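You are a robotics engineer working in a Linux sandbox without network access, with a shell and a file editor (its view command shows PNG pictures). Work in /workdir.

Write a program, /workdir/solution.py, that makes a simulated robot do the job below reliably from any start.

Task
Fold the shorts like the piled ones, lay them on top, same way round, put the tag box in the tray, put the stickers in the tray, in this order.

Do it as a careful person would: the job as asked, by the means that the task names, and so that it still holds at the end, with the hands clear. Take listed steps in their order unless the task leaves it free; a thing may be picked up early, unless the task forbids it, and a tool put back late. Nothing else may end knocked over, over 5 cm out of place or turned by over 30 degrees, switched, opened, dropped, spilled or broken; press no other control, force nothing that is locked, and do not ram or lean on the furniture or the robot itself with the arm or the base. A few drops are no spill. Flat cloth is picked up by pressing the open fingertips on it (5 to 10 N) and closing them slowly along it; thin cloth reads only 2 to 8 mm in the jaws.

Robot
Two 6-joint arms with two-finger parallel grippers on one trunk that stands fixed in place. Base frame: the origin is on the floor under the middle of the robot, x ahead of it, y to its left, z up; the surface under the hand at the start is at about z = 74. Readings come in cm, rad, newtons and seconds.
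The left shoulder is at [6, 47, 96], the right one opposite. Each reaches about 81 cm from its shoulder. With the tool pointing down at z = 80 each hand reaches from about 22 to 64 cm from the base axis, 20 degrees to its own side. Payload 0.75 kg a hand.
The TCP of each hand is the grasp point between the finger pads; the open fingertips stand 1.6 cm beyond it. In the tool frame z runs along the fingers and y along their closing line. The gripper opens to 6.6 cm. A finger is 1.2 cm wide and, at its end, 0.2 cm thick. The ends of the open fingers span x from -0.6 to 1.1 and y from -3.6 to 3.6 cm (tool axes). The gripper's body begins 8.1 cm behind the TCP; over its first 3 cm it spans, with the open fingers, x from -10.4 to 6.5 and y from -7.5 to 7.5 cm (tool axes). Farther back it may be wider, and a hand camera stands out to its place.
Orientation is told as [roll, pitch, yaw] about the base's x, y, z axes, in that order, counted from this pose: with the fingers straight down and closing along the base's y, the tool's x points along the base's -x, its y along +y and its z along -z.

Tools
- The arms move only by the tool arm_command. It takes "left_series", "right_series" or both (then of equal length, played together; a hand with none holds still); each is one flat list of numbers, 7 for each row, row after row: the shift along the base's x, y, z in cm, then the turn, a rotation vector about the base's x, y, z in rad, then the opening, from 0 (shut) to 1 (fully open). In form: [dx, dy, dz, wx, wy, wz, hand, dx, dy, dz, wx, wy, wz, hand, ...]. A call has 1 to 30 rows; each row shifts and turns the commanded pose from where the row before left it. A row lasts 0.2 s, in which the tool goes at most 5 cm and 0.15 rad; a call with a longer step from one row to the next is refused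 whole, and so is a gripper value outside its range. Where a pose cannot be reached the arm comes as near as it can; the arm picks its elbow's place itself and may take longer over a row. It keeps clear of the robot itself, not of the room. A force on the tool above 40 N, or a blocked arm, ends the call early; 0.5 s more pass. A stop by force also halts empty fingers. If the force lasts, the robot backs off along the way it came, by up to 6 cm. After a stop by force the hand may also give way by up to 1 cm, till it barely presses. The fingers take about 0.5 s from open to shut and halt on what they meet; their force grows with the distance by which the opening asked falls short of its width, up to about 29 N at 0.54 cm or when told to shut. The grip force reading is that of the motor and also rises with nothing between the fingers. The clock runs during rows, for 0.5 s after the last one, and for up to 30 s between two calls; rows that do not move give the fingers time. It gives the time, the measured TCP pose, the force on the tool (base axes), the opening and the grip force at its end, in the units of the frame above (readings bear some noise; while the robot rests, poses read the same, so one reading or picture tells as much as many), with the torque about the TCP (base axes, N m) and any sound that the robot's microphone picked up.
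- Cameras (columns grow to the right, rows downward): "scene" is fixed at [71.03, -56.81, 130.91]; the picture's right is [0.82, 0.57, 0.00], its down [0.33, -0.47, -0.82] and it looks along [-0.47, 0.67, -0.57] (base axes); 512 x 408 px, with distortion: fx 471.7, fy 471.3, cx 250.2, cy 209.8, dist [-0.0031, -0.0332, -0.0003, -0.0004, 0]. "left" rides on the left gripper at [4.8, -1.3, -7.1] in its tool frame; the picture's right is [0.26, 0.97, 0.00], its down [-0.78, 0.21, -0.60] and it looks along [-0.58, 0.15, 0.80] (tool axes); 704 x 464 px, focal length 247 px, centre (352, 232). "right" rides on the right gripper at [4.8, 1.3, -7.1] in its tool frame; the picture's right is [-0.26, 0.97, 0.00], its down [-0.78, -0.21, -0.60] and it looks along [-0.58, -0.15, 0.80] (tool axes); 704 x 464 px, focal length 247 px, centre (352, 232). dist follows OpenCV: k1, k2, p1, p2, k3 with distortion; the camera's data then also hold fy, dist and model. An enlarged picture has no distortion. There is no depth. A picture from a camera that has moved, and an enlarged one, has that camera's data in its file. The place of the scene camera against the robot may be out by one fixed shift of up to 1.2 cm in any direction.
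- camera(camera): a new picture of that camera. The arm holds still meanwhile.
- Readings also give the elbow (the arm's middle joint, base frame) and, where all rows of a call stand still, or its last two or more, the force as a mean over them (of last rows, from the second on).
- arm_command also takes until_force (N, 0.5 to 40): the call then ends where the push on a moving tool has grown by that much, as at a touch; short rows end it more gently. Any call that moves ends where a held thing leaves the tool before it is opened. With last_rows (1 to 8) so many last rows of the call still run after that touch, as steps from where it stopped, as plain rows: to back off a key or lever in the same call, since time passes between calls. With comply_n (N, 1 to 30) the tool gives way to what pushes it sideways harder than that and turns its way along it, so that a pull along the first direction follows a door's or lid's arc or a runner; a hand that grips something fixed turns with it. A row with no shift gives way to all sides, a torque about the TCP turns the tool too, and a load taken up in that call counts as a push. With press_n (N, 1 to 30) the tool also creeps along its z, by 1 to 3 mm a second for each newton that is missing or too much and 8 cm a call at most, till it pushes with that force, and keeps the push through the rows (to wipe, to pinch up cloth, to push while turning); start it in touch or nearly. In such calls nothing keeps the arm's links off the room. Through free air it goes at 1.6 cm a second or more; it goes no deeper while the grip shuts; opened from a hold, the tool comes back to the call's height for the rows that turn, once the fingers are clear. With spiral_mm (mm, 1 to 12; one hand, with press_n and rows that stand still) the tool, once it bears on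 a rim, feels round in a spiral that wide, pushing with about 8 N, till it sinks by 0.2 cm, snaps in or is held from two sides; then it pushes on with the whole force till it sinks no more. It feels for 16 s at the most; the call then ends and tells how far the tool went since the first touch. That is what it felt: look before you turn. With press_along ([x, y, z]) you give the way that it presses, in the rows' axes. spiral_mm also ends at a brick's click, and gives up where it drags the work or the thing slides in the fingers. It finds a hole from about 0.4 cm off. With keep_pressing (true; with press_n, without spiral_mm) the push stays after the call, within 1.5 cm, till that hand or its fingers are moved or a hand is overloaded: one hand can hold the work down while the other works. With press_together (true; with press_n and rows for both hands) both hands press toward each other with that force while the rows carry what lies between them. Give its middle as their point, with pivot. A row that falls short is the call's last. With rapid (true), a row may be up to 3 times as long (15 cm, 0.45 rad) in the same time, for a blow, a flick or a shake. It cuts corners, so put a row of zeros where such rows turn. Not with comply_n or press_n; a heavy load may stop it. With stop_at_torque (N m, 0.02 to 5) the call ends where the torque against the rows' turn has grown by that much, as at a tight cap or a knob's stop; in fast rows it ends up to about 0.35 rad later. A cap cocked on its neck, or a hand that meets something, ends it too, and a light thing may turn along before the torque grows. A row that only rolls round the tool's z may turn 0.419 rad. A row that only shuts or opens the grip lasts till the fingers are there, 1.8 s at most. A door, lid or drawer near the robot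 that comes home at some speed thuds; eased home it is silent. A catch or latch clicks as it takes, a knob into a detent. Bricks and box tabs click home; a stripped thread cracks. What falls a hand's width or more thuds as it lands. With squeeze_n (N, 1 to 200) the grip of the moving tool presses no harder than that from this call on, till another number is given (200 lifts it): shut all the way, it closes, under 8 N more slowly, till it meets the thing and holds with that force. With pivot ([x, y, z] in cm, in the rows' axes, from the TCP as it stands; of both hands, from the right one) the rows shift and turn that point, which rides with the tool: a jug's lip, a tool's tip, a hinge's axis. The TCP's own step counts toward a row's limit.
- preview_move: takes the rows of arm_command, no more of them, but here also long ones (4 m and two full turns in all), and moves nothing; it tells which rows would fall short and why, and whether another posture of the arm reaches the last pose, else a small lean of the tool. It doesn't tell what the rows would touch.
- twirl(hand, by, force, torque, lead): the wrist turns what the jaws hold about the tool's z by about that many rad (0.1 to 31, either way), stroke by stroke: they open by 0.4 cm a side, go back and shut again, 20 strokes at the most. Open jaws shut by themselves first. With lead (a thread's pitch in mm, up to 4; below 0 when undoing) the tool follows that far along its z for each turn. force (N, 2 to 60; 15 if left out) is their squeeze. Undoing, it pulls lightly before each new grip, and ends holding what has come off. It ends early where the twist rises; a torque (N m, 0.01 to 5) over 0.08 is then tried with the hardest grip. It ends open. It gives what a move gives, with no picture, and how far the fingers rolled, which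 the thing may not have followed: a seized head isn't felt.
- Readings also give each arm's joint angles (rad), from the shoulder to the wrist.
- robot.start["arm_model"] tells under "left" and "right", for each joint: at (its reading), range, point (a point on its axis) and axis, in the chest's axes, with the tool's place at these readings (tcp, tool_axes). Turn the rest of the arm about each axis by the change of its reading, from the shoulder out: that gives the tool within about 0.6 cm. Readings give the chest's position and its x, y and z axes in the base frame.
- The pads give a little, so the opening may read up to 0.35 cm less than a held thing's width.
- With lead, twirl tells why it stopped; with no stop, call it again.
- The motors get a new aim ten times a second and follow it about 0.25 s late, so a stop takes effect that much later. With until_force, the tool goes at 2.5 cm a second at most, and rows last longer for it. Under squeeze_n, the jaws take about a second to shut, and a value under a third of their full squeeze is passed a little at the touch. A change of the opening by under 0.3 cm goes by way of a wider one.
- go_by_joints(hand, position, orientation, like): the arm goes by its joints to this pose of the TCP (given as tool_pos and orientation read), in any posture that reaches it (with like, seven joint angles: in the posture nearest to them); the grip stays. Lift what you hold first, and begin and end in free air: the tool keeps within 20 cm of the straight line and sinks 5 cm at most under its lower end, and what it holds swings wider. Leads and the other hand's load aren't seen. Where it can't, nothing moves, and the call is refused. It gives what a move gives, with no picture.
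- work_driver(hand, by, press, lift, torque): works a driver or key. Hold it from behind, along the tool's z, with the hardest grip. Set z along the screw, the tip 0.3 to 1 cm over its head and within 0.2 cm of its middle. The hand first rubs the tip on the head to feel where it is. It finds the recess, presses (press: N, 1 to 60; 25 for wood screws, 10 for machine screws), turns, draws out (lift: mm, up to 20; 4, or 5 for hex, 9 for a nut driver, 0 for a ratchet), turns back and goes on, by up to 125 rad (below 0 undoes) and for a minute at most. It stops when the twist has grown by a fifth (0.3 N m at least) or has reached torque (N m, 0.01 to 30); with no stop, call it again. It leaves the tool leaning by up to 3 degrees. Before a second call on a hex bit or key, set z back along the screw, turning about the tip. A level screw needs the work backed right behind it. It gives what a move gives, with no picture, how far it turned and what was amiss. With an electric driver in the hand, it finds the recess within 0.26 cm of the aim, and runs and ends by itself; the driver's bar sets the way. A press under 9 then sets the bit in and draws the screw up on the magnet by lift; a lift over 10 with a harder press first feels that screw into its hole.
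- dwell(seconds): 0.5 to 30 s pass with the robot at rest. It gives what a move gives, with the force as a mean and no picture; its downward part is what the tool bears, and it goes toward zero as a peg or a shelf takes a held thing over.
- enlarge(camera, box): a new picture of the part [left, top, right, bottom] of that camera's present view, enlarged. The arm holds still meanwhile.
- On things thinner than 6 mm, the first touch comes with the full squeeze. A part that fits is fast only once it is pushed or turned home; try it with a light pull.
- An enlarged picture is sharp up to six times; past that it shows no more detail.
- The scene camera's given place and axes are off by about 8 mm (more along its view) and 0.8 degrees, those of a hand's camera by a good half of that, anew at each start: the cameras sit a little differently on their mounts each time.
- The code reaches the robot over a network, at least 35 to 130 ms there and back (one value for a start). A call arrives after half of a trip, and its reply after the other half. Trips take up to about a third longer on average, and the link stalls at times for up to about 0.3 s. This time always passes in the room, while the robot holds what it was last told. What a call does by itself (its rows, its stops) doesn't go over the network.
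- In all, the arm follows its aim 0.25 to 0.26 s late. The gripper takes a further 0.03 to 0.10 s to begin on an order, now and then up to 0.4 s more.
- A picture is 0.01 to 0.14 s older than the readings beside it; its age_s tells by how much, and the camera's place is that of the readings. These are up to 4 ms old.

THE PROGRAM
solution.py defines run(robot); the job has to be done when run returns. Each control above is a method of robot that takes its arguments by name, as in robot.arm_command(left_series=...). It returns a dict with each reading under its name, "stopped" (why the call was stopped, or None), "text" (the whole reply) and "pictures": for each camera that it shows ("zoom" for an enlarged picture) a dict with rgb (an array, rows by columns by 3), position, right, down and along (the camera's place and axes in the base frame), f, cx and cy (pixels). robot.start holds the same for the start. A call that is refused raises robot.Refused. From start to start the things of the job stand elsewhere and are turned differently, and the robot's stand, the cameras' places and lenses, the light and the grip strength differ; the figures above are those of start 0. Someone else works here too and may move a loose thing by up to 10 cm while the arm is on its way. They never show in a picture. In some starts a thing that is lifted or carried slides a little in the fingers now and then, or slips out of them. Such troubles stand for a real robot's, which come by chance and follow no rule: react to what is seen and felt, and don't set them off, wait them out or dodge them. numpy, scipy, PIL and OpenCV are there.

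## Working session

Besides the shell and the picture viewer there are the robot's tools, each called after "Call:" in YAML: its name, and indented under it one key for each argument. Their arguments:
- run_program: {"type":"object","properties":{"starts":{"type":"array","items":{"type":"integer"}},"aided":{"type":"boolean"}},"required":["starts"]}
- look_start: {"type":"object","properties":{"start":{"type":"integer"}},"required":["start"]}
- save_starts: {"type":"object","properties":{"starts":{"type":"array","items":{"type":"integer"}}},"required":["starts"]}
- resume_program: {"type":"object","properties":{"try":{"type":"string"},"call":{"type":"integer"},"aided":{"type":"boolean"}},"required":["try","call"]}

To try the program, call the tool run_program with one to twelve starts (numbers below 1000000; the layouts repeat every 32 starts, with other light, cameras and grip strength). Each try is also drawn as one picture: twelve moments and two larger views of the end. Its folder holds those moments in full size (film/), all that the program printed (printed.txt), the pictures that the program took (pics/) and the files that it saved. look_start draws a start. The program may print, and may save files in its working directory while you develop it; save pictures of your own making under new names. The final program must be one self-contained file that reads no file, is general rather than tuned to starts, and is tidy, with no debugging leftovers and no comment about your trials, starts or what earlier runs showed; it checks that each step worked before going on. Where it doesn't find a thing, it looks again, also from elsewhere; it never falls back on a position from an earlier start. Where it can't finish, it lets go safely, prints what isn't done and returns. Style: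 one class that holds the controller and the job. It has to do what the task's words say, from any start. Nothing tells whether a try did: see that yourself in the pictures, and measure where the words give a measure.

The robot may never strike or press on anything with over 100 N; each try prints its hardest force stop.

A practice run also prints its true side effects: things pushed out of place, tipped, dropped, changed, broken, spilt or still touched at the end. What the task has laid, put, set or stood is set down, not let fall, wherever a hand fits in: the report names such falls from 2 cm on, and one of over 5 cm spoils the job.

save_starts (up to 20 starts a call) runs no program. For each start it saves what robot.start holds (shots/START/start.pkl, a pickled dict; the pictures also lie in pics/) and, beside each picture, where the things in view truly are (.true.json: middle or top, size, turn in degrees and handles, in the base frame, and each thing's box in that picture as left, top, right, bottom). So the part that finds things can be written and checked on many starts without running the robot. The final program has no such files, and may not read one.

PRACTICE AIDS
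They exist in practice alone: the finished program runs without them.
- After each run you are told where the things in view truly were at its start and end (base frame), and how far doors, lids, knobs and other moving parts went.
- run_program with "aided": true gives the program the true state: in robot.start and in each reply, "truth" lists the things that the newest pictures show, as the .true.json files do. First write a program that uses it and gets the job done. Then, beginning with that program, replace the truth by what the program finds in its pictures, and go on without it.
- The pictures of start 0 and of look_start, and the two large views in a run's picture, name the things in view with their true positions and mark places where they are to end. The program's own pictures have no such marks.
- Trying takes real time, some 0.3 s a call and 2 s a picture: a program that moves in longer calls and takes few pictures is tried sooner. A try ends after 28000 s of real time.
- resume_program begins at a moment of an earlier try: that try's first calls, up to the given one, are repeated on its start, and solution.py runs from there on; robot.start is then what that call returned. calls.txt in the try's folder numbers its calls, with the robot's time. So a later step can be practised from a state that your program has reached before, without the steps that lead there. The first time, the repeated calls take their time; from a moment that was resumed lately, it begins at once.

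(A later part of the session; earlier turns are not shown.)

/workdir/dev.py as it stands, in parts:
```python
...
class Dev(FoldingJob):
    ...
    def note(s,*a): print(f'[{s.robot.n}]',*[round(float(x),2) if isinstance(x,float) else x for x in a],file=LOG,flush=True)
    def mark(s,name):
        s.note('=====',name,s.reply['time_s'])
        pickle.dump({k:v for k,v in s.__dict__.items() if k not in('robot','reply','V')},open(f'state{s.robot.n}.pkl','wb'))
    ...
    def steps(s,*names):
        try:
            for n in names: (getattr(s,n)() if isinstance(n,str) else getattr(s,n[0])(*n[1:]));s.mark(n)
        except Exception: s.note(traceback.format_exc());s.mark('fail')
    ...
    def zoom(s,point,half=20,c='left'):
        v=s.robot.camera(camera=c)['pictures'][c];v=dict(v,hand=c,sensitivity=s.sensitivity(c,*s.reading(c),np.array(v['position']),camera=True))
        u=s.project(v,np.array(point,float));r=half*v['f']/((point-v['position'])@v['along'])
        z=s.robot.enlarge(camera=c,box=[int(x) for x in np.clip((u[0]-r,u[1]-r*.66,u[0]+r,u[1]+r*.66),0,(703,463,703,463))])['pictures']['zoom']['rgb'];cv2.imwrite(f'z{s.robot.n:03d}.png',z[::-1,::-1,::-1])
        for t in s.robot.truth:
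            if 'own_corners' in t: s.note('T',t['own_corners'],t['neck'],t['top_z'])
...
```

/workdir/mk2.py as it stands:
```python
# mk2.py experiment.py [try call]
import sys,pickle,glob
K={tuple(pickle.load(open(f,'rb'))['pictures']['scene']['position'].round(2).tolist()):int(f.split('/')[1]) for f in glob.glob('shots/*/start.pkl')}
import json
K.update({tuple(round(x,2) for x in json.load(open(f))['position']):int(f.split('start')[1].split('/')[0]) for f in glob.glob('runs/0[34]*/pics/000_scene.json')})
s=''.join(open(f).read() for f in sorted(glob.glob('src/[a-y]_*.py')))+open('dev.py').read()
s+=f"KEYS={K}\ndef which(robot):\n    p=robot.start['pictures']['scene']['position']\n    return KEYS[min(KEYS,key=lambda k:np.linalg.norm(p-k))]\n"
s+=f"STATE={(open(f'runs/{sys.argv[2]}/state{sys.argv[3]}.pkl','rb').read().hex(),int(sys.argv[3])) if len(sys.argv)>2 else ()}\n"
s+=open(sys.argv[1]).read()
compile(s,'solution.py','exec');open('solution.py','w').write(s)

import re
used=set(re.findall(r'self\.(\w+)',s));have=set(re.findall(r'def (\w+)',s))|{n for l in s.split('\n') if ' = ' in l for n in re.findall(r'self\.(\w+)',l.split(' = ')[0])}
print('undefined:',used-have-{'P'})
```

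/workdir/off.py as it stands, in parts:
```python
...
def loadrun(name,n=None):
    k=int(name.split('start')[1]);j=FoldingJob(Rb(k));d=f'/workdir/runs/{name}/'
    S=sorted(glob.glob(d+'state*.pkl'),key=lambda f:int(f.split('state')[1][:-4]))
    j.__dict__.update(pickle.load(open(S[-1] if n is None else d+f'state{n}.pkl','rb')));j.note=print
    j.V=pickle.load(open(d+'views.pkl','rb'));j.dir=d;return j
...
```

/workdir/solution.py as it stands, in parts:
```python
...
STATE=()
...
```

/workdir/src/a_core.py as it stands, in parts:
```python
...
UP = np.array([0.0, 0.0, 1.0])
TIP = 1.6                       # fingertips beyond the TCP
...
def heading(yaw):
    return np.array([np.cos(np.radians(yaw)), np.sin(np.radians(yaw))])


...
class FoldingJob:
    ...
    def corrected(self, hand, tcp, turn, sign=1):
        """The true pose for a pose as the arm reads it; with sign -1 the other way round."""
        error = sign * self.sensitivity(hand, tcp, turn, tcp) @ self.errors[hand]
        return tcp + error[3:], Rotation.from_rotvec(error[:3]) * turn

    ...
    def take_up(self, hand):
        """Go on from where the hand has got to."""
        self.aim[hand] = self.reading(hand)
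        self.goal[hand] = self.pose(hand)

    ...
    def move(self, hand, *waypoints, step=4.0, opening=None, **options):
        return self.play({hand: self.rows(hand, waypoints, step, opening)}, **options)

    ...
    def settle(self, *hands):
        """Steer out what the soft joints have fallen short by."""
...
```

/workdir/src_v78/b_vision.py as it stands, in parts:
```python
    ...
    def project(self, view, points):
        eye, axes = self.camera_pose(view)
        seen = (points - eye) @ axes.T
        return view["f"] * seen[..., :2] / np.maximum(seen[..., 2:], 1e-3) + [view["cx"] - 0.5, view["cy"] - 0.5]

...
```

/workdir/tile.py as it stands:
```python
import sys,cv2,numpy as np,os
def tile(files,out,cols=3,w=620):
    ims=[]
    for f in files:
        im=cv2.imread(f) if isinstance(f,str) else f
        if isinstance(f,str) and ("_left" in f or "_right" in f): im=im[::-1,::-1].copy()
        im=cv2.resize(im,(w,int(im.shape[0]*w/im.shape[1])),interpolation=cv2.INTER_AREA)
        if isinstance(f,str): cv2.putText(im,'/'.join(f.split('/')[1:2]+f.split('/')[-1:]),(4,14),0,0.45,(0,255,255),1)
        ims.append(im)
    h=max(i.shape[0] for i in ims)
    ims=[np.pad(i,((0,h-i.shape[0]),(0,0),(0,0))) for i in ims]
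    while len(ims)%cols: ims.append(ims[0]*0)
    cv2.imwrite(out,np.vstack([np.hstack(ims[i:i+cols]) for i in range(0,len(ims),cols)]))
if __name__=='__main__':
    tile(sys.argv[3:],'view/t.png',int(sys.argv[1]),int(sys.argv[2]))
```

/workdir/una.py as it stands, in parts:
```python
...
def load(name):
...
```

```bash
cd /workdir && python3 fin.py 080; sed -n '/===== square_packet/,$p' runs/080_start181/log.txt | cut -c1-200
```

```text
080_start164 L4 seen ['[-0.   0.4 -0.1  0. ]'] far/l/r [-0.4 -0.1 -0.8] hem [5.6 8.6] near -0.5 edge [0.11, 0.02] len 0.8 STOPS 1 draw
080_start168 L8 seen ['[ 0.4  0.7 -0.1  0.2]'] far/l/r [ 0.5 -1.1 -1. ] hem [7.8 7.8] near -1.2 edge [0.65, 0.25] len 0.7 STOPS 0 draw
080_start174 L14 seen ['[-1.   0.8  1.4  0.2]'] far/l/r [-1.2 -0.  -2. ] hem [5.6 6.9] near 0.1 edge [1.74, 1.68, 1.26, -0.05] len 0.9 STOPS 0 draw
080_start181 L21 seen ['[-0.5  1.8  5.6 -0.9]'] far/l/r [ 1.8  2.  -3.2] hem [6.5 9.9] near -2.3 edge [0.23, 0.23] len 0.9 STOPS 0 fail
080_start185 L25 seen ['[-0.3  0.   0.8  0.7]'] far/l/r [-0.5 -1.6  0.1] hem [6.2 6.9] near 0.1 edge [-0.33, -0.75] len 0.4 STOPS 0 draw
080_start186 L26 seen ['[ 0.1 -0.1  0.6  0.2]'] far/l/r [-0.1 -2.2 -0.9] hem [5.5 6.7] near 0.5 edge [0.59, -0.32] len 0.8 STOPS 0 draw
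080_start188 L28 seen ['[ 1.1  0.5 -0.2 -0.1]'] far/l/r [ 1.3 -0.2 -0.8] hem [7.8 7.6] near -1.1 edge [1.62, 1.16, 0.71, 0.7] len 0.6 STOPS 2 draw
080_start195 L3 seen ['[ 1.7  0.4 -0.5  0.5]'] far/l/r [ 1.3 -0.4 -0.3] hem [5.1 7.6] near -2.2 edge [1.3, 1.16, 1.05, 1.02] len 0.9 STOPS 0 draw
080_start209 L17 seen ['[1.5 0.4 0.2 0.1]'] far/l/r [ 1.7 -0.8 -1. ] hem [6.2 8. ] near -0.9 edge [1.53, 1.5, 1.39, 0.83] len 1.1 STOPS 1 draw
080_start225 L1 seen ['[ 1.7 -0.   0.6 -0. ]'] far/l/r [ 2.  -1.6 -1. ] hem [6.2 8.1] near -0.1 edge [1.81, 1.55, 1.27, 1.14] len 1.6 STOPS 0 draw
080_start257 L1 seen ['[2.  0.2 2.2 0.5]'] far/l/r [ 0.7 -3.3 -0.1] hem [4.5 5.9] near 0.4 edge [0.48, 0.48] len 0.9 STOPS 0 draw
080_start289 L1 seen ['[ 1.2  0.4  1.4 -0.5]'] far/l/r [ 1.3 -0.2 -1.1] hem [4.2 7.5] near 0.6 edge [1.86, 1.6, 1.1, 0.88] len 0.9 STOPS 0 draw
[200] ===== square_packet 303.9
[201]   . r tip [38.3 -9.2 77. ] goal [38.3 -9.5 77.2] F [-0.2, 1.6, 2.8] w 6.6  
[202]   . r tip [38.5 -9.1 75.4] goal [38.3 -9.5 75.4] F [-0.9, -1.2, 9.5] w 6.6 6 
[203]   . r tip [38.5 -9.1 75.4] goal [38.3 -9.5 75.4] F [-0.8, -1.0, 9.5] w 6.6 6 
[204]   . r tip [ 67.1 -27.9  75.5] goal [ 67.3 -29.4  75.5] F [-13.7, -2.2, 8.2] w 6.58 6 
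[205]   . r tip [ 67.8 -28.7  75.5] goal [ 68.  -30.5  75.5] F [-13.8, -2.3, 8.4] w 6.58 6 
[206]   . r tip [ 67.9 -28.8  75.5] goal [ 68.  -30.5  75.5] F [-14.5, -1.2, 7.1] w 6.58  
[207]   . r tip [ 67.1 -30.3  79.2] goal [ 68.  -30.5  82.5] F [3.0, 1.3, -4.7] w 6.6  
[208]   . r tip [ 61.3 -41.3 104.3] goal [ 60.7 -41.7 106.3] F [15.0, 0.9, 3.3] w 0.0  
[209] T [[72.1, -45.1, 74.1], [76.3, -47.2, 74.2], [84.4, -32.0, 74.5], [82.9, -33.5, 76.0]] [80.8, -14.2, 75.8] 77.9
[210]   . r tip [ 61.1 -41.3 104.2] goal [ 60.7 -41.7 106.3] F [1.7, -0.1, -0.8] w 6.6  
[212]   . r tip [ 50.7 -31.  111.2] goal [ 50.  -31.3 113.3] F [2.2, -0.2, -4.1] w 0.0  
[214]   . r tip [ 50.5 -31.  111.5] goal [ 50.  -31.3 113.3] F [-1.9, 0.0, -5.2] w 6.58  
[215] shift [ 69.1 -30.7   5.8] got [-0.1 -0.1 -0.1]
[216]   . r tip [ 60.7 -41.7 105.6] goal [ 60.6 -41.8 106.3] F [-8.6, -1.0, -2.0] w 0.0  
[218]   . r tip [ 60.8 -41.6 105.6] goal [ 60.6 -41.8 106.3] F [-7.7, -0.6, -3.3] w 6.58  
[220]   . r tip [ 51.3 -30.7 111.4] goal [ 50.5 -31.1 113.4] F [2.6, 1.6, -1.1] w 0.0  
[222]   . r tip [ 51.2 -30.7 111.8] goal [ 50.5 -31.1 113.4] F [3.9, 1.8, 0.4] w 6.58  
[223] packet [ 69.1 -30.9   5.9] [27.8 31.7]
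[224]   . r tip [ 45.4 -56.1 107.7] goal [ 45.  -56.3 108. ] F [3.3, -1.7, 2.5] w 0.0  
[226]   . r tip [ 45.3 -56.1 107.6] goal [ 45.  -56.3 108. ] F [3.2, -1.2, 2.1] w 6.58  
[228]   . r tip [ 31.7 -64.1 112.9] goal [ 31.  -64.3 114. ] F [0.4, -0.9, -4.2] w 0.0  
[230]   . r tip [ 31.6 -64.  113.1] goal [ 31.  -64.3 114. ] F [0.6, 1.2, -3.3] w 6.58  
[231] pile again [ 43.  -66.3   5.7]
[232]   . l tip [ 50.3   4.1 109.4] goal [ 49.5   4.7 110. ] F [2.3, -2.1, 3.6] w 6.6  
[233]   . l tip [ 50.3   4.1 109.4] goal [ 49.5   4.7 110. ] F [2.6, -2.6, 3.8] w 6.6  
[234] EDGE 14.6 0.0 tip [-11.1   3.4]
[235]   . r tip [ 67.7 -29.4  76.8] goal [ 67.6 -29.4  77.2] F [0.5, -0.6, 2.2] w 6.58  
[236]   . r tip [ 67.5 -29.4  76.7] goal [ 67.6 -29.4  77.2] F [4.8, 2.2, 0.8] w 6.58  
[237]   . r tip [ 67.2 -29.3  76.6] goal [ 67.6 -29.4  77.2] F [-10.9, -4.4, 1.6] w 6.58  
[238]   . r tip [ 67.3 -29.3  76.7] goal [ 67.6 -29.4  77.2] F [-9.2, -3.3, 1.3] w 6.58  
[239]   . r tip [ 67.8 -29.2  75.6] goal [ 67.6 -29.4  75.6] F [-10.3, -2.9, 8.3] w 6.58 6 
[240]   . r tip [ 67.9 -29.1  75.6] goal [ 67.6 -29.4  75.6] F [-12.3, -3.7, 8.8] w 6.58 6 
[241]   . r tip [ 72.  -60.1  75.6] goal [ 71.1 -61.8  75.6] F [-13.0, 5.1, 9.1] w 6.58 6 
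[242]   . r tip [ 71.8 -61.5  75.6] goal [ 70.8 -63.2  75.6] F [-10.2, 5.4, 8.8] w 6.58 6 
[243]   . r tip [ 71.8 -61.5  75.6] goal [ 70.8 -63.2  75.6] F [-8.8, 5.0, 8.7] w 6.58  
[244]   . r tip [ 70.2 -62.8  78.9] goal [ 70.8 -63.2  82.6] F [0.4, -0.6, -5.4] w 6.58  
[245]   . r tip [ 63.3 -52.2 103. ] goal [ 62.8 -52.2 105.7] F [1.6, -0.3, -4.1] w 0.0  
[246] T [[76.1, -77.6, 74.1], [80.3, -79.6, 74.3], [88.0, -64.4, 74.5], [86.6, -66.0, 76.0]] [84.2, -46.6, 75.8] 77.9
[247]   . r tip [ 63.3 -52.3 103.2] goal [ 62.8 -52.2 105.7] F [7.8, -1.5, -0.8] w 6.6  
[249]   . r tip [ 53.3 -58.9 110.7] goal [ 52.2 -59.  113. ] F [0.9, 0.0, -4.5] w 0.0  
[251]   . r tip [ 53.3 -58.9 111.1] goal [ 52.2 -59.  113. ] F [7.0, -3.4, 2.7] w 6.58  
[252] shift [ 72.9 -63.3   5.7] got [-0.3 -0.2  1.3]
[252] ===== bring_behind_pile 382.4
[252] draw [-11.9   1.9] -82.99 0
[253]   . r tip [ 60.8 -62.9  76.8] goal [ 60.6 -63.   77.2] F [2.4, -0.4, 3.1] w 5.98  
[254]   . r tip [ 60.5 -63.   76.6] goal [ 60.6 -63.   77.2] F [4.8, -1.7, 1.2] w 5.98  
[255]   . r tip [ 60.3 -62.8  76.7] goal [ 60.6 -63.   77.2] F [-13.2, 3.9, 0.9] w 5.98  
[256]   . r tip [ 60.5 -62.9  77. ] goal [ 60.6 -63.   77.2] F [-11.6, 3.2, 0.6] w 5.98  
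[257]   . r tip [ 60.9 -63.1  75.1] goal [ 60.6 -63.   75.1] F [-7.8, 2.0, 8.7] w 5.95 8 
[258]   . r tip [ 61.  -63.1  75. ] goal [ 60.6 -63.   75. ] F [-5.5, 2.2, 10.3] w 5.95 8 
[259]   . r tip [ 61.3 -63.1  75.2] goal [ 60.6 -63.   75.2] F [2.0, 0.4, 11.1] w 1.09 8 
[260]   . r tip [ 61.3 -63.1  75.2] goal [ 60.6 -63.   75.2] F [6.5, -2.0, 10.7] w 1.09  
[260] pinched 1.09
[261]   . r tip [ 60.1 -63.1  80.7] goal [ 60.5 -63.2  84. ] F [1.1, 0.5, -6.3] w 0.96  
[262]   . r tip [ 60.4 -63.1  82.1] goal [ 60.5 -63.2  84. ] F [2.3, -0.1, -5.6] w 0.96  
[263]   . r tip [ 60.5 -63.2  83.6] goal [ 60.5 -63.2  84. ] F [2.5, -0.9, -6.3] w 0.96  
[264]   . r tip [ 60.6 -63.2  84. ] goal [ 60.5 -63.2  84. ] F [11.9, -3.5, -3.9] w 0.96  
[265]   . r tip [ 34.9 -65.   81.4] goal [ 34.1 -65.   79.2] F [9.1, -3.9, -3.6] w 0.96  
[266]   . r tip [ 34.5 -65.   80.6] goal [ 34.1 -65.   79.2] F [3.0, -0.4, 2.8] w 0.96  
[267]   . r tip [ 34.  -65.   79.4] goal [ 34.1 -65.   79.2] F [2.8, -0.3, 3.6] w 0.96  
[268] T [[51.2, -77.2, 74.2], [54.8, -78.5, 74.2], [58.9, -65.6, 74.2], [57.9, -67.2, 75.7]] [54.9, -48.0, 75.4] 81.6
[268] EDGE 14.83 0.23 tip [-8.9  2.1]
[269]   . r tip [ 34.  -65.   79.3] goal [ 34.1 -65.   79.2] F [1.8, -1.1, -0.3] w 3.28  
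[270]   . r tip [ 30.3 -65.5  79.2] goal [ 30.6 -65.4  79.5] F [5.2, -3.5, -2.7] w 3.28  
[271]   . r tip [ 30.2 -65.5  79.2] goal [ 30.6 -65.4  79.5] F [4.2, -3.8, -4.1] w 5.28  
[272]   . r tip [ 29.8 -65.3  88.7] goal [ 30.6 -65.4  89.5] F [0.1, -0.9, -5.0] w 5.28  
[273] T [[51.2, -77.3, 74.2], [54.8, -78.6, 74.2], [59.0, -65.6, 74.2], [58.0, -67.2, 75.6]] [55.0, -47.9, 75.3] 80.3
[273] EDGE 14.83 0.23 tip [-13.1   2.3]
[274]   . r tip [ 44.8 -56.7 107.4] goal [ 45.  -56.3 108. ] F [-6.7, 2.5, -4.3] w 0.0  
[276]   . r tip [ 44.9 -56.8 107.5] goal [ 45.  -56.3 108. ] F [-6.8, 1.1, -3.5] w 6.6  
[278]   . r tip [ 31.3 -65.  113.5] goal [ 31.  -64.3 114. ] F [5.8, -4.8, 3.9] w 0.0  
[280]   . r tip [ 31.3 -65.  113.5] goal [ 31.  -64.3 114. ] F [5.8, -4.1, 3.3] w 6.58  
[281] stack [-0.5  1.8  5.6 -0.9]
[281] Traceback (most recent call last):
  File "solution.py", line 1160, in steps
    for n in names: (getattr(s,n)() if isinstance(n,str) else getattr(s,n[0])(*n[1:]));s.mark(n)
                     ~~~~~~~~~~~~^^
  File "solution.py", line 1182, in draw_onto_pile
    def draw_onto_pile(s): s.lay_on_pile()
                           ~~~~~~~~~~~~~^^
  File "solution.py", line 927, in lay_on_pile
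    raise RuntimeError("the shorts do not lie flush with the pile")
RuntimeError: the shorts do not lie flush with the pile

[281] ===== fail 424.3
```

View /workdir/view/t.png

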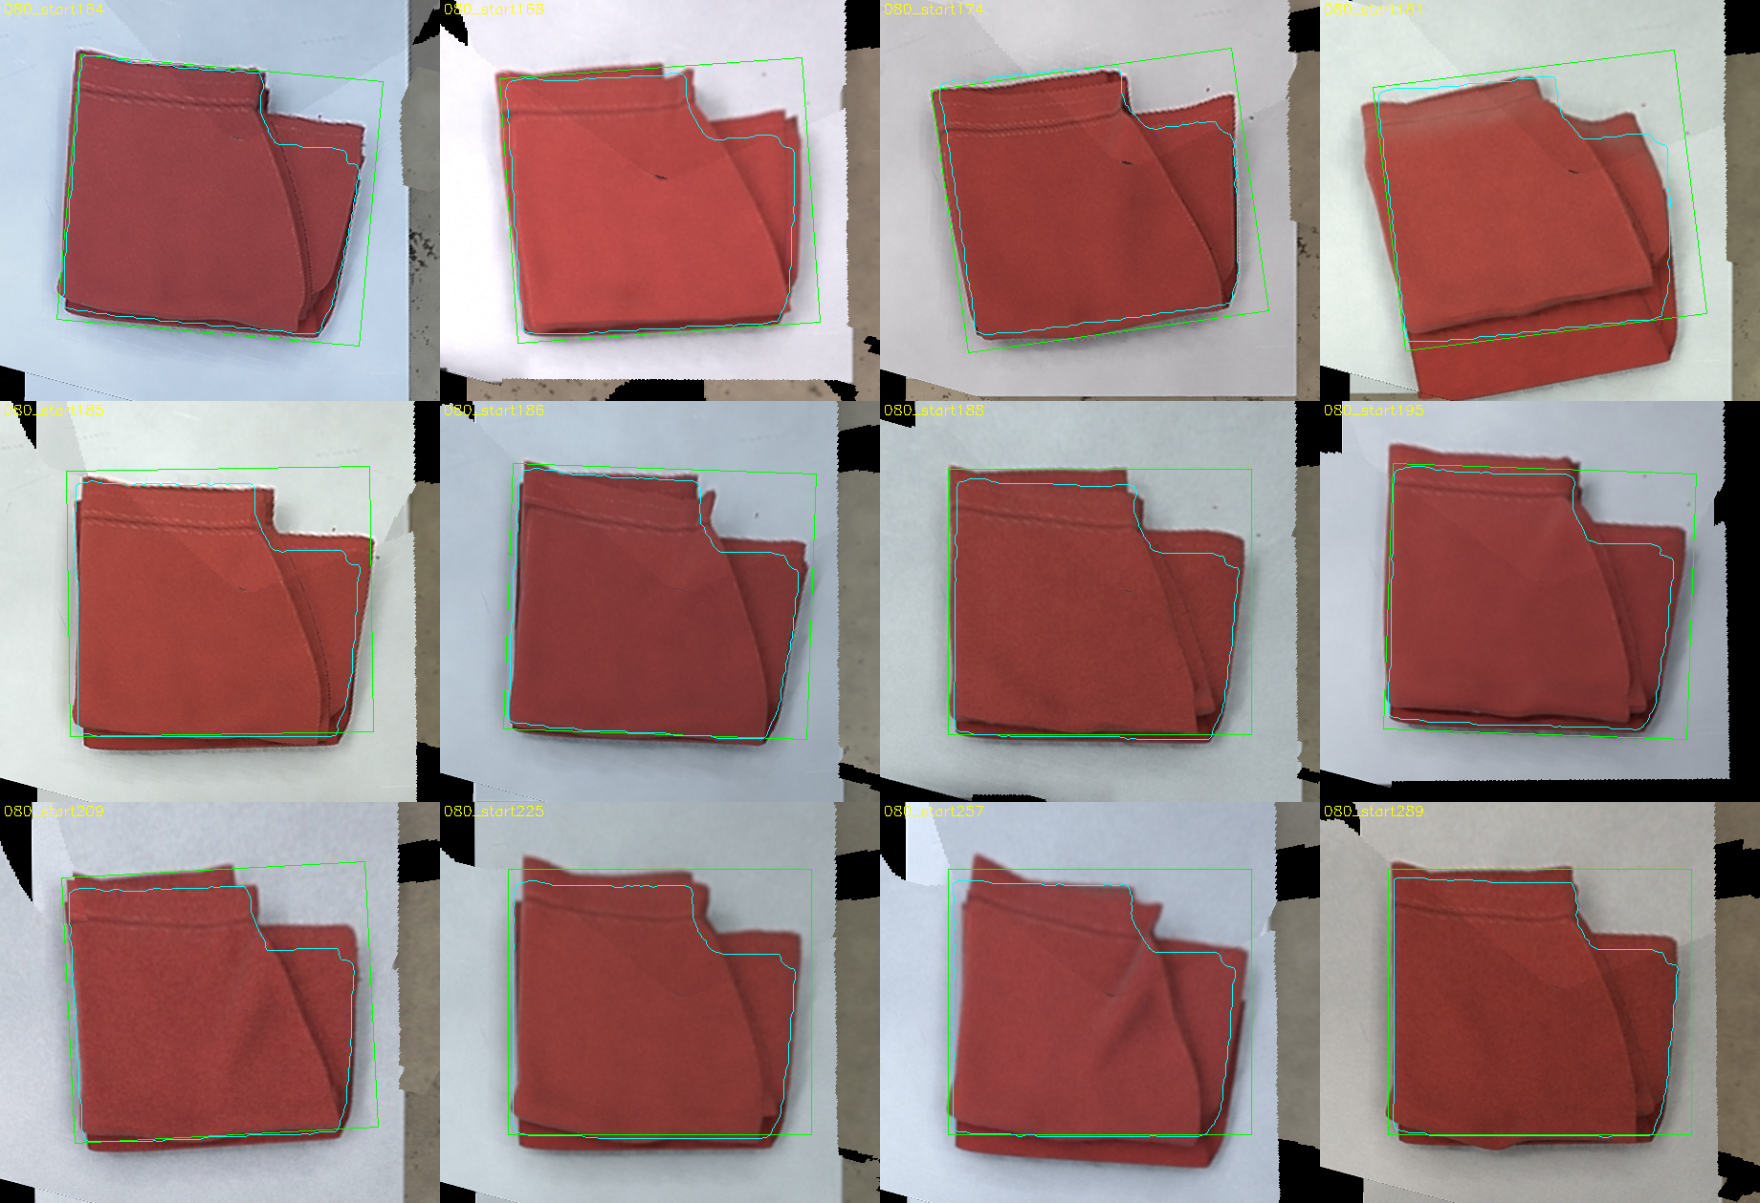

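```bash
cd /workdir && python3 - <<'E'
import cv2,re,numpy as np,glob,pickle
from off import *
R=[]
for k in (181,257,225,174):
    j=loadrun(f'080_start{k}');d=j.dir;N=re.findall(r'\[(\d+)\] EDGE',open(d+'log.txt').read())
    I=[]
    for n in N[:2]+N[-1:]:
        v=[v for v in j.V if v['n']==int(n)][0];u=j.project(v,np.r_[j.pile[:2],77]).astype(int)
        I.append(cv2.resize(cv2.imread(d+f'v{int(n):03d}_left.png')[u[1]-50:u[1]+50,u[0]-85:u[0]+85][::-1,::-1],None,fx=3.2,fy=3.2,interpolation=cv2.INTER_CUBIC))
    R.append(np.hstack(I))
cv2.imwrite('/workdir/view/u.png',np.vstack(R))
E
for d in runs/080_*; do echo $d; sed -n '/===== bring_behind/,/EDGE/p' $d/log.txt | grep -E "draw|pinched" | tr '\n' ' '; echo; sed -n '/===== bring_behind/,/EDGE/p' $d/log.txt | sed -n '/pinched/,$p' | grep ' r tip' | awk '{print}' | cut -c1-110 | tail -4; done
```

```text
runs/080_start164
[261] draw [-12.2   2. ] -79.13 27 [270] pinched 0.83 
[275]   . r tip [ 37.4 -69.5  81.3] goal [ 36.6 -69.5  79. ] F [6.7, -2.0, -4.7] w 0.76  
[276]   . r tip [ 37.  -69.6  80.5] goal [ 36.6 -69.5  79. ] F [4.0, 0.5, 1.8] w 0.76  
[277]   . r tip [ 36.7 -69.6  79.3] goal [ 36.6 -69.5  79. ] F [1.3, 0.1, 3.5] w 0.79  
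[278]   . r tip [ 36.5 -69.5  79. ] goal [ 36.6 -69.5  79. ] F [-1.1, 2.0, 4.3] w 0.79  
runs/080_start168
[236] draw [-12.    1.8] -85.86 0 [245] pinched 0.93 
[250]   . r tip [ 27.3 -81.1  81.3] goal [ 26.6 -81.   79.4] F [4.9, -7.3, -3.9] w 0.72  
[251]   . r tip [ 27.1 -81.3  80.8] goal [ 26.6 -81.   79.4] F [2.8, -1.0, 2.0] w 0.72  
[252]   . r tip [ 26.7 -81.1  79.8] goal [ 26.6 -81.   79.4] F [2.6, -1.6, 3.2] w 0.72  
[253]   . r tip [ 26.5 -81.   79.4] goal [ 26.6 -81.   79.4] F [1.6, -0.7, 4.6] w 0.69  
runs/080_start174
[214] draw [-12.7   1.9] -80.52 24 [223] pinched 0.65 
[228]   . r tip [ 35.3 -86.   81.1] goal [ 34.6 -86.2  79.1] F [7.6, -6.7, -4.6] w 0.61  
[229]   . r tip [ 35.1 -86.4  80.8] goal [ 34.6 -86.2  79.1] F [3.2, 0.4, 2.5] w 0.61  
[230]   . r tip [ 34.8 -86.3  79.6] goal [ 34.6 -86.2  79.1] F [2.6, -1.0, 4.3] w 0.61  
[231]   . r tip [ 34.6 -86.2  79.2] goal [ 34.6 -86.2  79.1] F [0.8, 1.9, 4.5] w 0.61  
runs/080_start181
[252] draw [-11.9   1.9] -82.99 0 [260] pinched 1.09 
[264]   . r tip [ 60.6 -63.2  84. ] goal [ 60.5 -63.2  84. ] F [11.9, -3.5, -3.9] w 0.96  
[265]   . r tip [ 34.9 -65.   81.4] goal [ 34.1 -65.   79.2] F [9.1, -3.9, -3.6] w 0.96  
[266]   . r tip [ 34.5 -65.   80.6] goal [ 34.1 -65.   79.2] F [3.0, -0.4, 2.8] w 0.96  
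[267]   . r tip [ 34.  -65.   79.4] goal [ 34.1 -65.   79.2] F [2.8, -0.3, 3.6] w 0.96  
runs/080_start185
[276] draw [-11.9   2. ] -71.98 33 [286] pinched 0.91 
[290]   . r tip [ 67.5 -76.6  84. ] goal [ 67.3 -76.7  84.1] F [19.9, -6.0, -3.7] w 0.8  
[291]   . r tip [ 40.7 -75.7  81.5] goal [ 40.  -75.9  79.3] F [7.4, -2.6, -5.5] w 0.84  
[292]   . r tip [ 40.3 -76.   81.1] goal [ 40.  -75.9  79.3] F [2.0, 0.3, 2.4] w 0.84  
[293]   . r tip [ 39.9 -75.9  79.5] goal [ 40.  -75.9  79.3] F [-1.1, 2.6, 4.4] w 0.84  
runs/080_start186
[248] draw [-12.4   2.2] -80.19 40 [255] pinched 0.88 
[260]   . r tip [ 34.3 -85.   80.3] goal [ 33.6 -85.2  79.1] F [8.1, -4.6, -5.2] w 0.82  
[261]   . r tip [ 34.  -85.3  80.3] goal [ 33.6 -85.2  79.1] F [2.3, -1.2, 0.7] w 0.82  
[262]   . r tip [ 33.9 -85.3  79.6] goal [ 33.6 -85.2  79.1] F [1.2, -0.1, 2.7] w 0.82  
[263]   . r tip [ 33.7 -85.2  79.3] goal [ 33.6 -85.2  79.1] F [1.5, 0.9, 4.0] w 0.82  
runs/080_start188
[284] draw [-11.9   1.7] -90.23 0 [292] pinched 1.1 
[295]   . r tip [ 54.  -65.3  83.8] goal [ 54.  -65.1  84. ] F [2.3, -0.4, -6.1] w 0.76  
[296]   . r tip [ 28.5 -64.3  81.1] goal [ 27.7 -64.   79.2] F [6.7, -4.6, -4.3] w 0.78  
[297]   . r tip [ 28.1 -64.2  80.3] goal [ 27.7 -64.   79.2] F [3.0, -1.2, 2.8] w 0.78  
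[298]   . r tip [ 27.7 -64.1  79.5] goal [ 27.7 -64.   79.2] F [2.8, -1.5, 3.1] w 0.78  
runs/080_start195
[277] draw [-11.9   1.4] -90.51 0 [286] pinched 0.9 
[290]   . r tip [ 59.4 -71.1  84.4] goal [ 59.4 -71.   84.3] F [15.0, -6.6, -3.3] w 0.84  
[291]   . r tip [ 33.3 -69.7  81.9] goal [ 32.8 -69.4  79.5] F [6.7, -4.9, -3.8] w 0.84  
[292]   . r tip [ 33.1 -69.7  81. ] goal [ 32.8 -69.4  79.5] F [1.8, -1.4, 2.5] w 0.84  
[293]   . r tip [ 32.9 -69.4  79.8] goal [ 32.8 -69.4  79.5] F [2.7, -1.4, 2.9] w 0.84  
runs/080_start209
[267] draw [-11.9   2.1] -77.08 36 [274] pinched 0.79 
[279]   . r tip [ 38.8 -82.1  81.4] goal [ 38.1 -82.2  79.2] F [8.1, -5.0, -4.7] w 0.67  
[280]   . r tip [ 38.5 -82.4  81. ] goal [ 38.1 -82.2  79.2] F [3.4, 0.4, 1.3] w 0.67  
[281]   . r tip [ 38.2 -82.3  79.7] goal [ 38.1 -82.2  79.2] F [2.4, 0.2, 3.1] w 0.67  
[282]   . r tip [ 38.1 -82.3  79.5] goal [ 38.1 -82.2  79.2] F [4.0, -0.1, 5.0] w 0.67  
runs/080_start225
[272] draw [-11.9   1.6] -61.74 36 [279] pinched 0.84 
[284]   . r tip [ 41.7 -76.7  81.1] goal [ 41.  -76.9  79. ] F [8.1, -2.6, -5.3] w 0.51  
[285]   . r tip [ 41.5 -76.9  80.7] goal [ 41.  -76.9  79. ] F [2.8, 0.9, 2.1] w 0.51  
[286]   . r tip [ 41.1 -76.9  79.4] goal [ 41.  -76.9  79. ] F [2.1, -0.1, 2.3] w 0.51  
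[287]   . r tip [ 40.8 -77.   79.1] goal [ 41.  -76.9  79. ] F [1.4, -0.3, 2.8] w 0.54  
runs/080_start257
[258] draw [-12.    2.6] -63.0 38 [265] pinched 0.42 
[270]   . r tip [ 41.  -75.6  81.3] goal [ 40.3 -75.6  79.1] F [7.3, -1.6, -6.4] w 0.4  
[271]   . r tip [ 40.8 -75.6  80.7] goal [ 40.3 -75.6  79.1] F [3.0, -0.3, 2.9] w 0.4  
[272]   . r tip [ 40.6 -75.6  79.6] goal [ 40.3 -75.6  79.1] F [2.6, 0.2, 5.8] w 0.4  
[273]   . r tip [ 40.5 -75.5  79.4] goal [ 40.3 -75.6  79.1] F [0.0, 2.1, 7.6] w 0.4  
runs/080_start289
[296] draw [-11.9   2. ] -60.0 43 [303] pinched 0.5 
[307]   . r tip [ 68.7 -77.6  83.4] goal [ 68.8 -77.6  83.7] F [20.3, -6.7, -3.4] w 0.44  
[308]   . r tip [ 41.2 -76.3  81. ] goal [ 40.7 -76.3  78.9] F [6.8, -2.6, -5.5] w 0.46  
[309]   . r tip [ 41.1 -76.4  80.4] goal [ 40.7 -76.3  78.9] F [1.8, -1.0, 2.1] w 0.46  
[310]   . r tip [ 40.7 -76.3  79.2] goal [ 40.7 -76.3  78.9] F [0.4, 0.3, 2.3] w 0.48  
```

View /workdir/view/u.png

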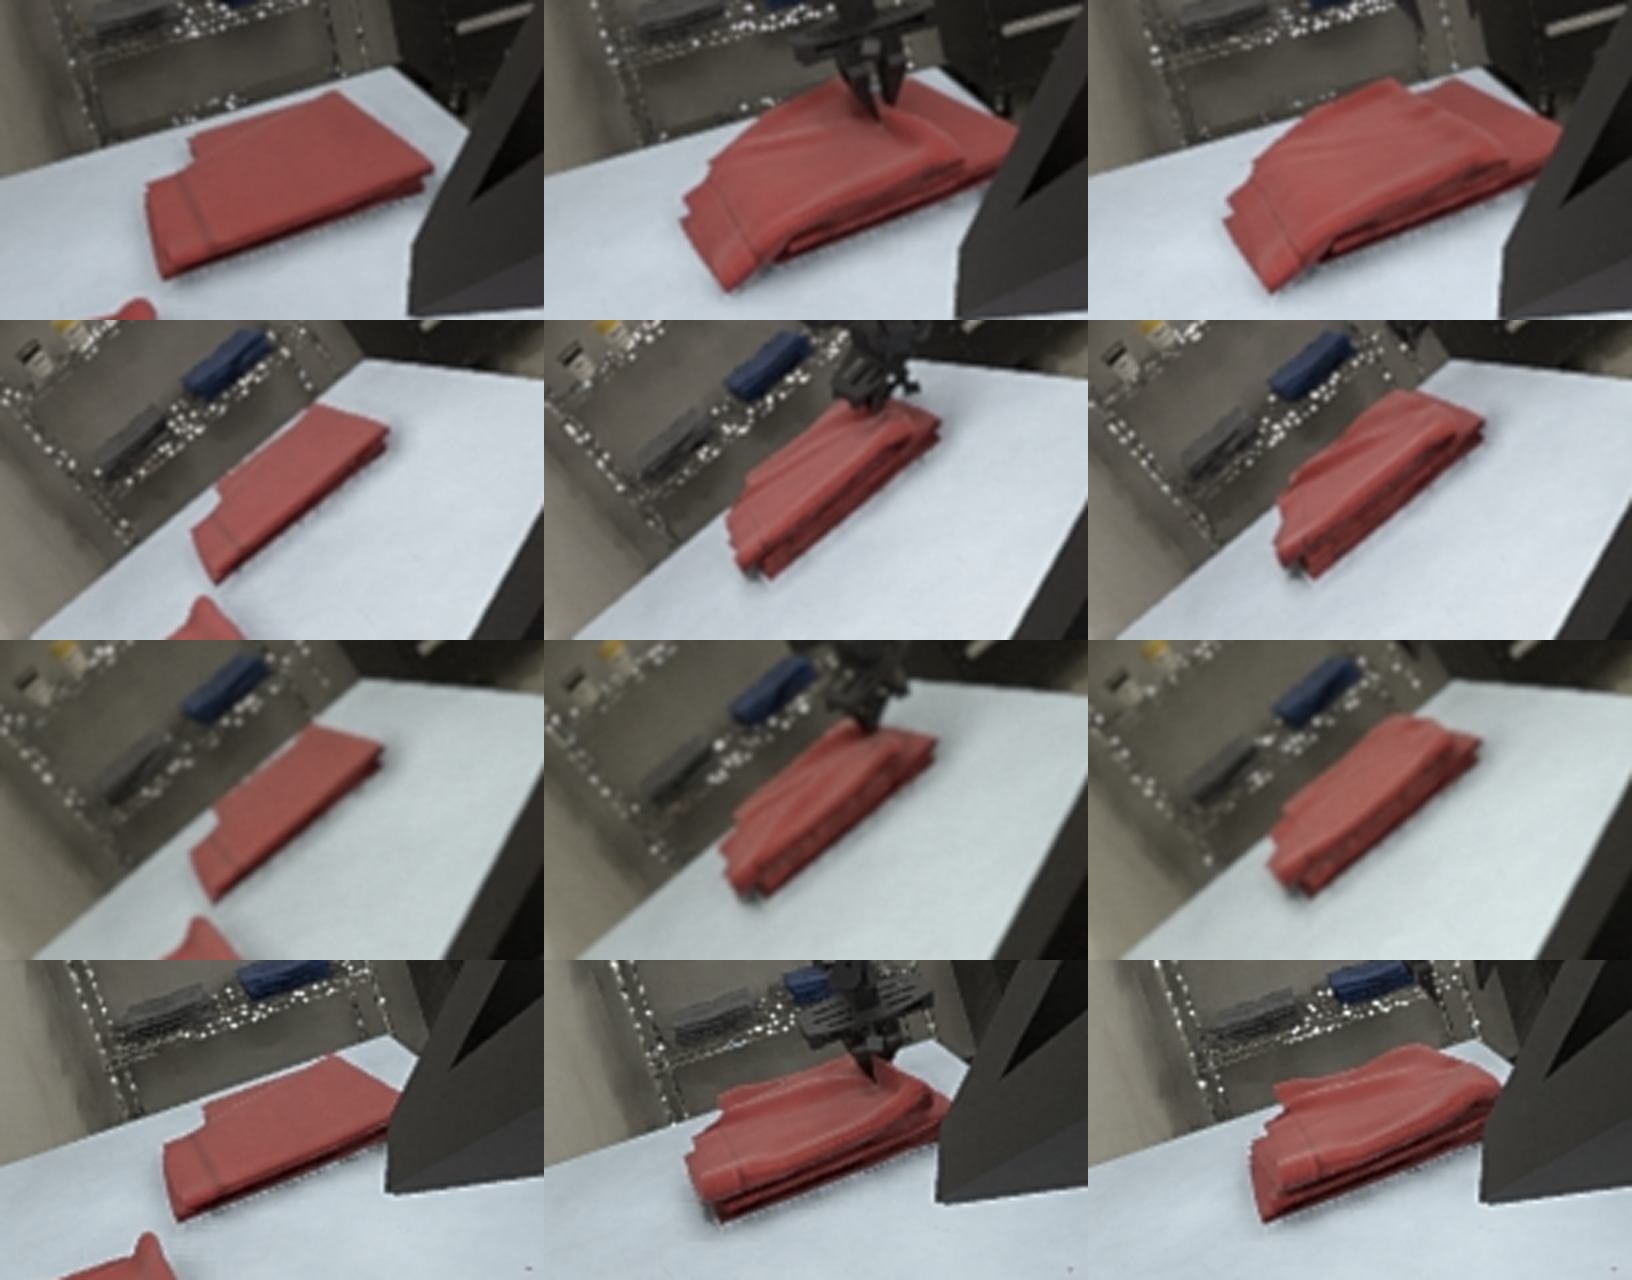

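```bash
cd /workdir && cat > x11.py <<'E'
PATH=[(0.2,6.6),(0.35,6.6),(0.48,4.1),(0.6,1.8),(0.73,1.8),(0.86,1.8),(1,1.8)]
STEP=1.2;STAGED=True
def run(robot):
    j=Dev(robot,*STATE);j.opening['right']=0;j.take_up('right')
    j.aim['right']=j.corrected('right',np.array([60.5,-63.2,84.])+TIP*UP,j.goal['right'][1],-1)
    j.goal['right']=np.array([60.5,-63.2,84.]),j.goal['right'][1]
    turn=j.goal['right'][1];start=np.array([61.3,-63.1]);way=np.array([34.1,-65])-start
    W=[(np.r_[start+p*way,74+j.pile_height+h],turn) for p,h in PATH]
    for w in ([[w] for w in W] if STAGED else [W]):
        j.move('right',*w,step=STEP);j.zoom(np.r_[j.pile[:2]+[8,0],78],30)
        j.note('PILE',[(t['centre'],t['yaw']) for t in j.robot.truth if t['name'].startswith('folded')])
    j.settle('right');j.steps('draw_flush',('stroke',3.5*heading(j.pile[2]+180),0.3),('let_go',['right'],0.8),'overhang');j.mark('draw_onto_pile')
E
python3 mk2.py x11.py 080_start181 252
```

```text
undefined: set()
```

Call:
resume_program:
  try: "080_start181"
  call: 264
  aided: true

```text
start 181: the program ran to its end; ended at 429 s after 36 calls; force stops 0; side effects: none; picture: runs/081_start181/film.png
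truly, at the start (base frame, cm): red shorts middle [48.8, -18.0, 74.3], its own corners (two of the hem, then the upper outer ends) [[25.0, 13.7, 74.6], [25.0, -49.7, 74.6], [73.0, -37.8, 74.7], [72.9, 1.5, 75.1]], the middle of its top edge [73.0, -18.0, 74.2], 100% lying open; tag box middle [28.6, 39.3, 75.4], turned -65.0 degrees; order tray top [48.0, 26.0, 74.4], turned -90.0 degrees; stickers middle [26.4, 25.8, 75.3], turned -14.0 degrees; tray middle [48.0, 26.0, 76.0], turned -90.0 degrees
truly, at the end (base frame, cm): red shorts middle [44.2, -64.6, 78.0], its own corners (two of the hem, then the upper outer ends) [[52.7, -79.2, 75.8], [54.8, -80.3, 77.0], [59.4, -66.9, 74.6], [58.5, -68.6, 77.5]], the middle of its top edge [56.9, -49.3, 77.7], 30% lying open; tag box middle [28.6, 39.3, 75.4], turned -65.0 degrees; order tray top [48.0, 26.0, 74.4], turned -90.0 degrees; stickers middle [26.4, 25.8, 75.3], turned -14.0 degrees; folded red shorts middle [42.2, -67.3, 76.4], turned -82.0 degrees; tray middle [48.0, 26.0, 76.0], turned -90.0 degrees; folded red shorts middle [41.8, -68.2, 74.8], turned -85.0 degrees
```

```bash
cd /workdir && cut -c1-170 runs/081_start181/log.txt; python3 - <<'E'
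import cv2,glob
from tile import tile
tile([cv2.imread(f) for f in sorted(glob.glob('/workdir/runs/081_start181/z*.png'))],'/workdir/view/u.png',4,450)
E
python3 -c "
import pickle;print(pickle.load(open('/workdir/piles.pkl','rb'))[21][:2])"
```

```text
[253]   . r tip [ 56.4 -63.6  84.7] goal [ 55.9 -63.5  84. ] F [15.0, -4.7, -4.4] w 0.96  
[255] T [[65.8, -78.2, 74.1], [69.6, -80.7, 74.2], [79.1, -65.3, 74.5], [77.4, -67.0, 75.9]] [74.4, -47.7, 75.8] 86.9
[255] PILE [([43.4, -67.3, 76.4], -83.0), ([42.9, -68.3, 74.8], -86.0)]
[256]   . r tip [ 52.4 -63.7  85. ] goal [ 51.8 -63.8  84. ] F [12.8, -3.2, -3.8] w 0.96  
[258] T [[62.4, -78.4, 74.1], [66.2, -80.9, 74.2], [75.5, -65.8, 74.5], [73.8, -67.6, 75.7]] [71.1, -48.2, 75.8] 87.2
[258] PILE [([43.4, -67.3, 76.4], -83.0), ([42.9, -68.3, 74.8], -86.0)]
[259]   . r tip [ 48.9 -63.8  82.8] goal [ 48.2 -64.   81.5] F [11.2, -3.6, -3.8] w 0.96  
[261] T [[61.9, -78.5, 74.1], [65.9, -80.6, 74.2], [73.3, -66.4, 74.4], [71.6, -68.0, 75.6]] [70.0, -48.6, 75.8] 85.1
[261] PILE [([43.4, -67.3, 76.4], -83.0), ([42.9, -68.3, 74.8], -86.0)]
[262]   . r tip [ 45.7 -64.3  80.8] goal [ 45.  -64.2  79.2] F [10.7, -3.8, -4.5] w 0.96  
[264] T [[60.5, -78.7, 74.1], [64.5, -80.5, 74.3], [70.8, -66.4, 74.4], [69.2, -68.0, 75.6]] [67.4, -48.7, 75.7] 83.1
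[264] PILE [([43.4, -67.3, 76.4], -83.0), ([42.9, -68.3, 74.8], -86.0)]
[265]   . r tip [ 42.3 -64.4  81.1] goal [ 41.4 -64.5  79.2] F [9.4, -3.4, -4.1] w 0.96  
[267] T [[57.1, -78.7, 74.1], [61.0, -80.5, 74.2], [66.9, -66.9, 74.3], [65.4, -68.5, 75.3]] [64.2, -49.0, 75.4] 83.4
[267] PILE [([43.4, -67.3, 76.4], -83.0), ([42.9, -68.3, 74.8], -86.0)]
[268]   . r tip [ 38.8 -64.7  81.3] goal [ 37.9 -64.7  79.2] F [8.9, -3.6, -4.1] w 0.96  
[270] T [[54.8, -77.8, 74.2], [58.3, -79.4, 74.2], [63.5, -66.4, 74.3], [62.4, -68.0, 75.6]] [60.2, -48.6, 75.4] 83.6
[270] PILE [([42.2, -67.3, 76.4], -82.0), ([41.8, -68.2, 74.8], -85.0)]
[271]   . r tip [ 34.9 -64.9  81.5] goal [ 34.1 -65.   79.2] F [7.5, -3.9, -3.8] w 0.96  
[273] T [[52.8, -79.2, 75.8], [54.9, -80.3, 76.9], [59.9, -66.9, 74.5], [59.0, -68.5, 77.0]] [57.3, -49.2, 77.4] 83.8
[273] PILE [([42.2, -67.3, 76.4], -82.0), ([41.8, -68.2, 74.8], -85.0)]
[274]   . r tip [ 34.5 -65.2  80.8] goal [ 34.1 -65.   79.2] F [3.1, -1.8, 2.8] w 0.96  
[275]   . r tip [ 34.2 -65.1  79.5] goal [ 34.1 -65.   79.2] F [1.2, 0.6, 2.7] w 0.96  
[276] T [[52.7, -79.2, 75.9], [54.8, -80.2, 77.1], [59.4, -66.9, 74.7], [58.5, -68.6, 77.5]] [56.9, -49.3, 78.0] 81.7
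[276] EDGE 15.61 1.01 tip [-8.7  2.1]
[276] ===== draw_flush 415.0
[277]   . r tip [ 34.  -65.1  79.3] goal [ 34.1 -65.   79.2] F [1.6, -0.2, 2.8] w 3.28  
[278]   . r tip [ 30.3 -65.3  78.9] goal [ 30.6 -65.3  79.5] F [5.8, -3.8, -2.9] w 3.28  
[278] ===== ('stroke', array([-3.5, -0.3]), 0.3) 417.9
[279]   . r tip [ 30.2 -65.4  78.9] goal [ 30.6 -65.3  79.5] F [4.9, -3.3, -3.6] w 5.28  
[280]   . r tip [ 30.  -65.3  88.4] goal [ 30.6 -65.4  89.5] F [-0.1, -0.1, -3.9] w 5.28  
[280] ===== ('let_go', ['right'], 0.8) 420.9
[281]   . r tip [ 44.3 -56.5 107.4] goal [ 45.  -56.3 108. ] F [-7.0, 2.6, -4.3] w 0.0  
[282] T [[52.7, -79.2, 75.8], [54.8, -80.3, 77.0], [59.4, -66.9, 74.6], [58.5, -68.6, 77.5]] [56.9, -49.3, 77.7] 80.2
[283]   . r tip [ 44.3 -56.5 107.5] goal [ 45.  -56.3 108. ] F [-7.7, 1.6, -4.7] w 6.6  
[285]   . r tip [ 31.3 -64.7 113.3] goal [ 31.  -64.3 114. ] F [5.8, -4.9, 4.0] w 0.0  
[287]   . r tip [ 31.1 -64.6 113.3] goal [ 31.  -64.3 114. ] F [3.2, -2.9, 1.0] w 6.58  
[288] stack [ 1.7  0.9  0.7 -0.5]
[288] ===== overhang 428.8
[288] ===== draw_onto_pile 428.8
({'name': 'folded red shorts', 'centre': [43.4, -67.3, 76.4], 'size': [31.7, 27.8, 1.6], 'yaw': -83.0, 'tilt': 0, 'foot_top_z': [75.6, 77.2]}, {'name': 'folded red shorts', 'centre': [42.9, -68.3, 74.8], 'size': [31.7, 27.8, 1.6], 'yaw': -86.0, 'tilt': 0, 'foot_top_z': [73.7, 75.8]})
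```

View /workdir/view/u.png

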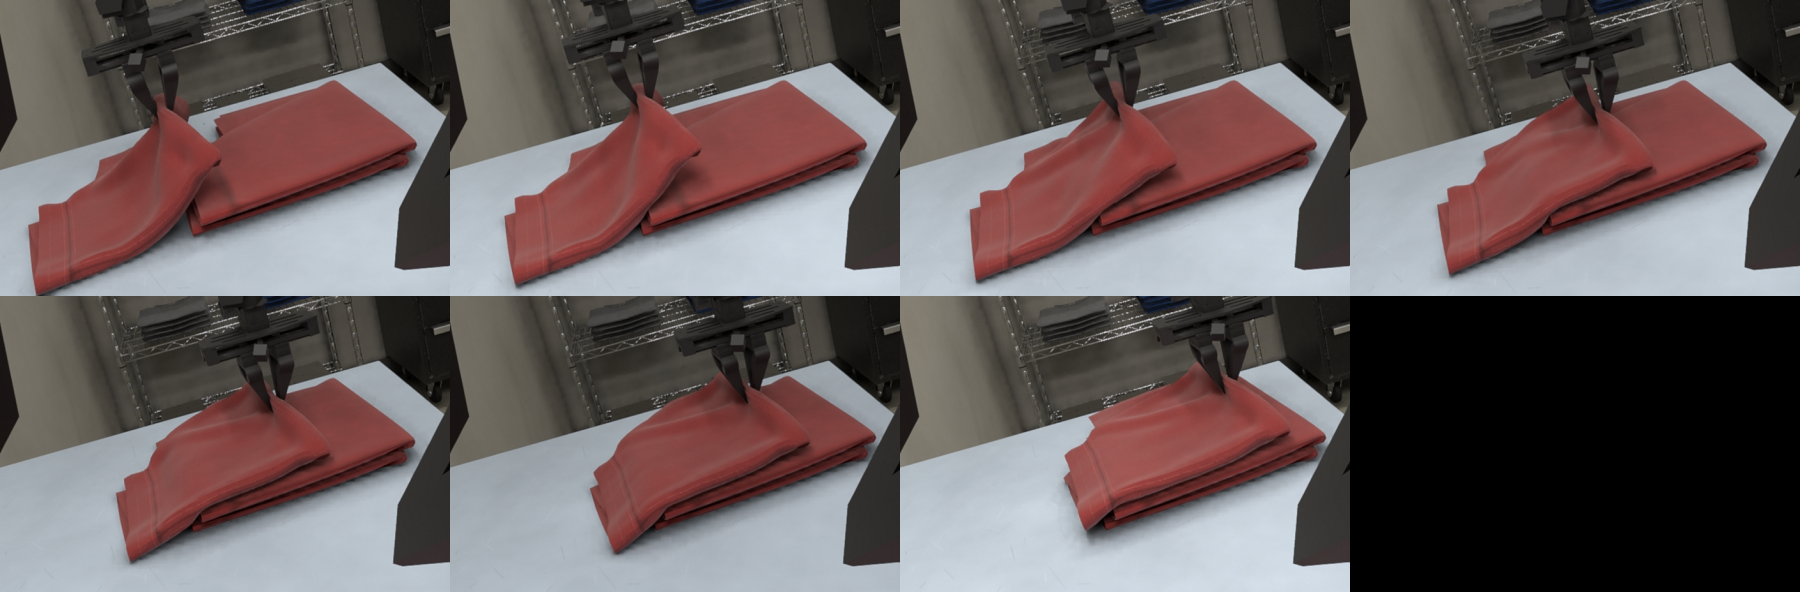

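```bash
cd /workdir && cat > v11.sh <<'E'
sed -i "1s/.*/PATH=$1/;2s/.*/STEP=$2;STAGED=${3:-False}/" x11.py; python3 mk2.py x11.py 080_start181 252
E
sh v11.sh "[(0.35,6.6),(0.6,1.8),(1,1.8)]" 1.2
```

```text
undefined: set()
```

Call:
resume_program:
  try: "080_start181"
  call: 264
  aided: true

```text
start 181: the program ran to its end; ended at 427 s after 23 calls; force stops 0; side effects: none; picture: runs/082_start181/film.png
truly, at the start (base frame, cm): red shorts middle [48.8, -18.0, 74.3], its own corners (two of the hem, then the upper outer ends) [[25.0, 13.7, 74.6], [25.0, -49.7, 74.6], [73.0, -37.8, 74.7], [72.9, 1.5, 75.1]], the middle of its top edge [73.0, -18.0, 74.2], 100% lying open; tag box middle [28.6, 39.3, 75.4], turned -65.0 degrees; order tray top [48.0, 26.0, 74.4], turned -90.0 degrees; stickers middle [26.4, 25.8, 75.3], turned -14.0 degrees; tray middle [48.0, 26.0, 76.0], turned -90.0 degrees
truly, at the end (base frame, cm): red shorts middle [43.2, -64.7, 78.1], its own corners (two of the hem, then the upper outer ends) [[52.2, -79.8, 76.9], [53.7, -80.5, 78.4], [59.0, -67.4, 76.2], [57.5, -69.1, 78.4]], the middle of its top edge [56.2, -49.7, 78.7], 31% lying open; tag box middle [28.6, 39.3, 75.4], turned -65.0 degrees; order tray top [48.0, 26.0, 74.4], turned -90.0 degrees; stickers middle [26.4, 25.8, 75.3], turned -14.0 degrees; folded red shorts middle [42.6, -67.3, 76.4], turned -83.0 degrees; tray middle [48.0, 26.0, 76.0], turned -90.0 degrees; folded red shorts middle [42.2, -68.2, 74.8], turned -85.0 degrees
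```

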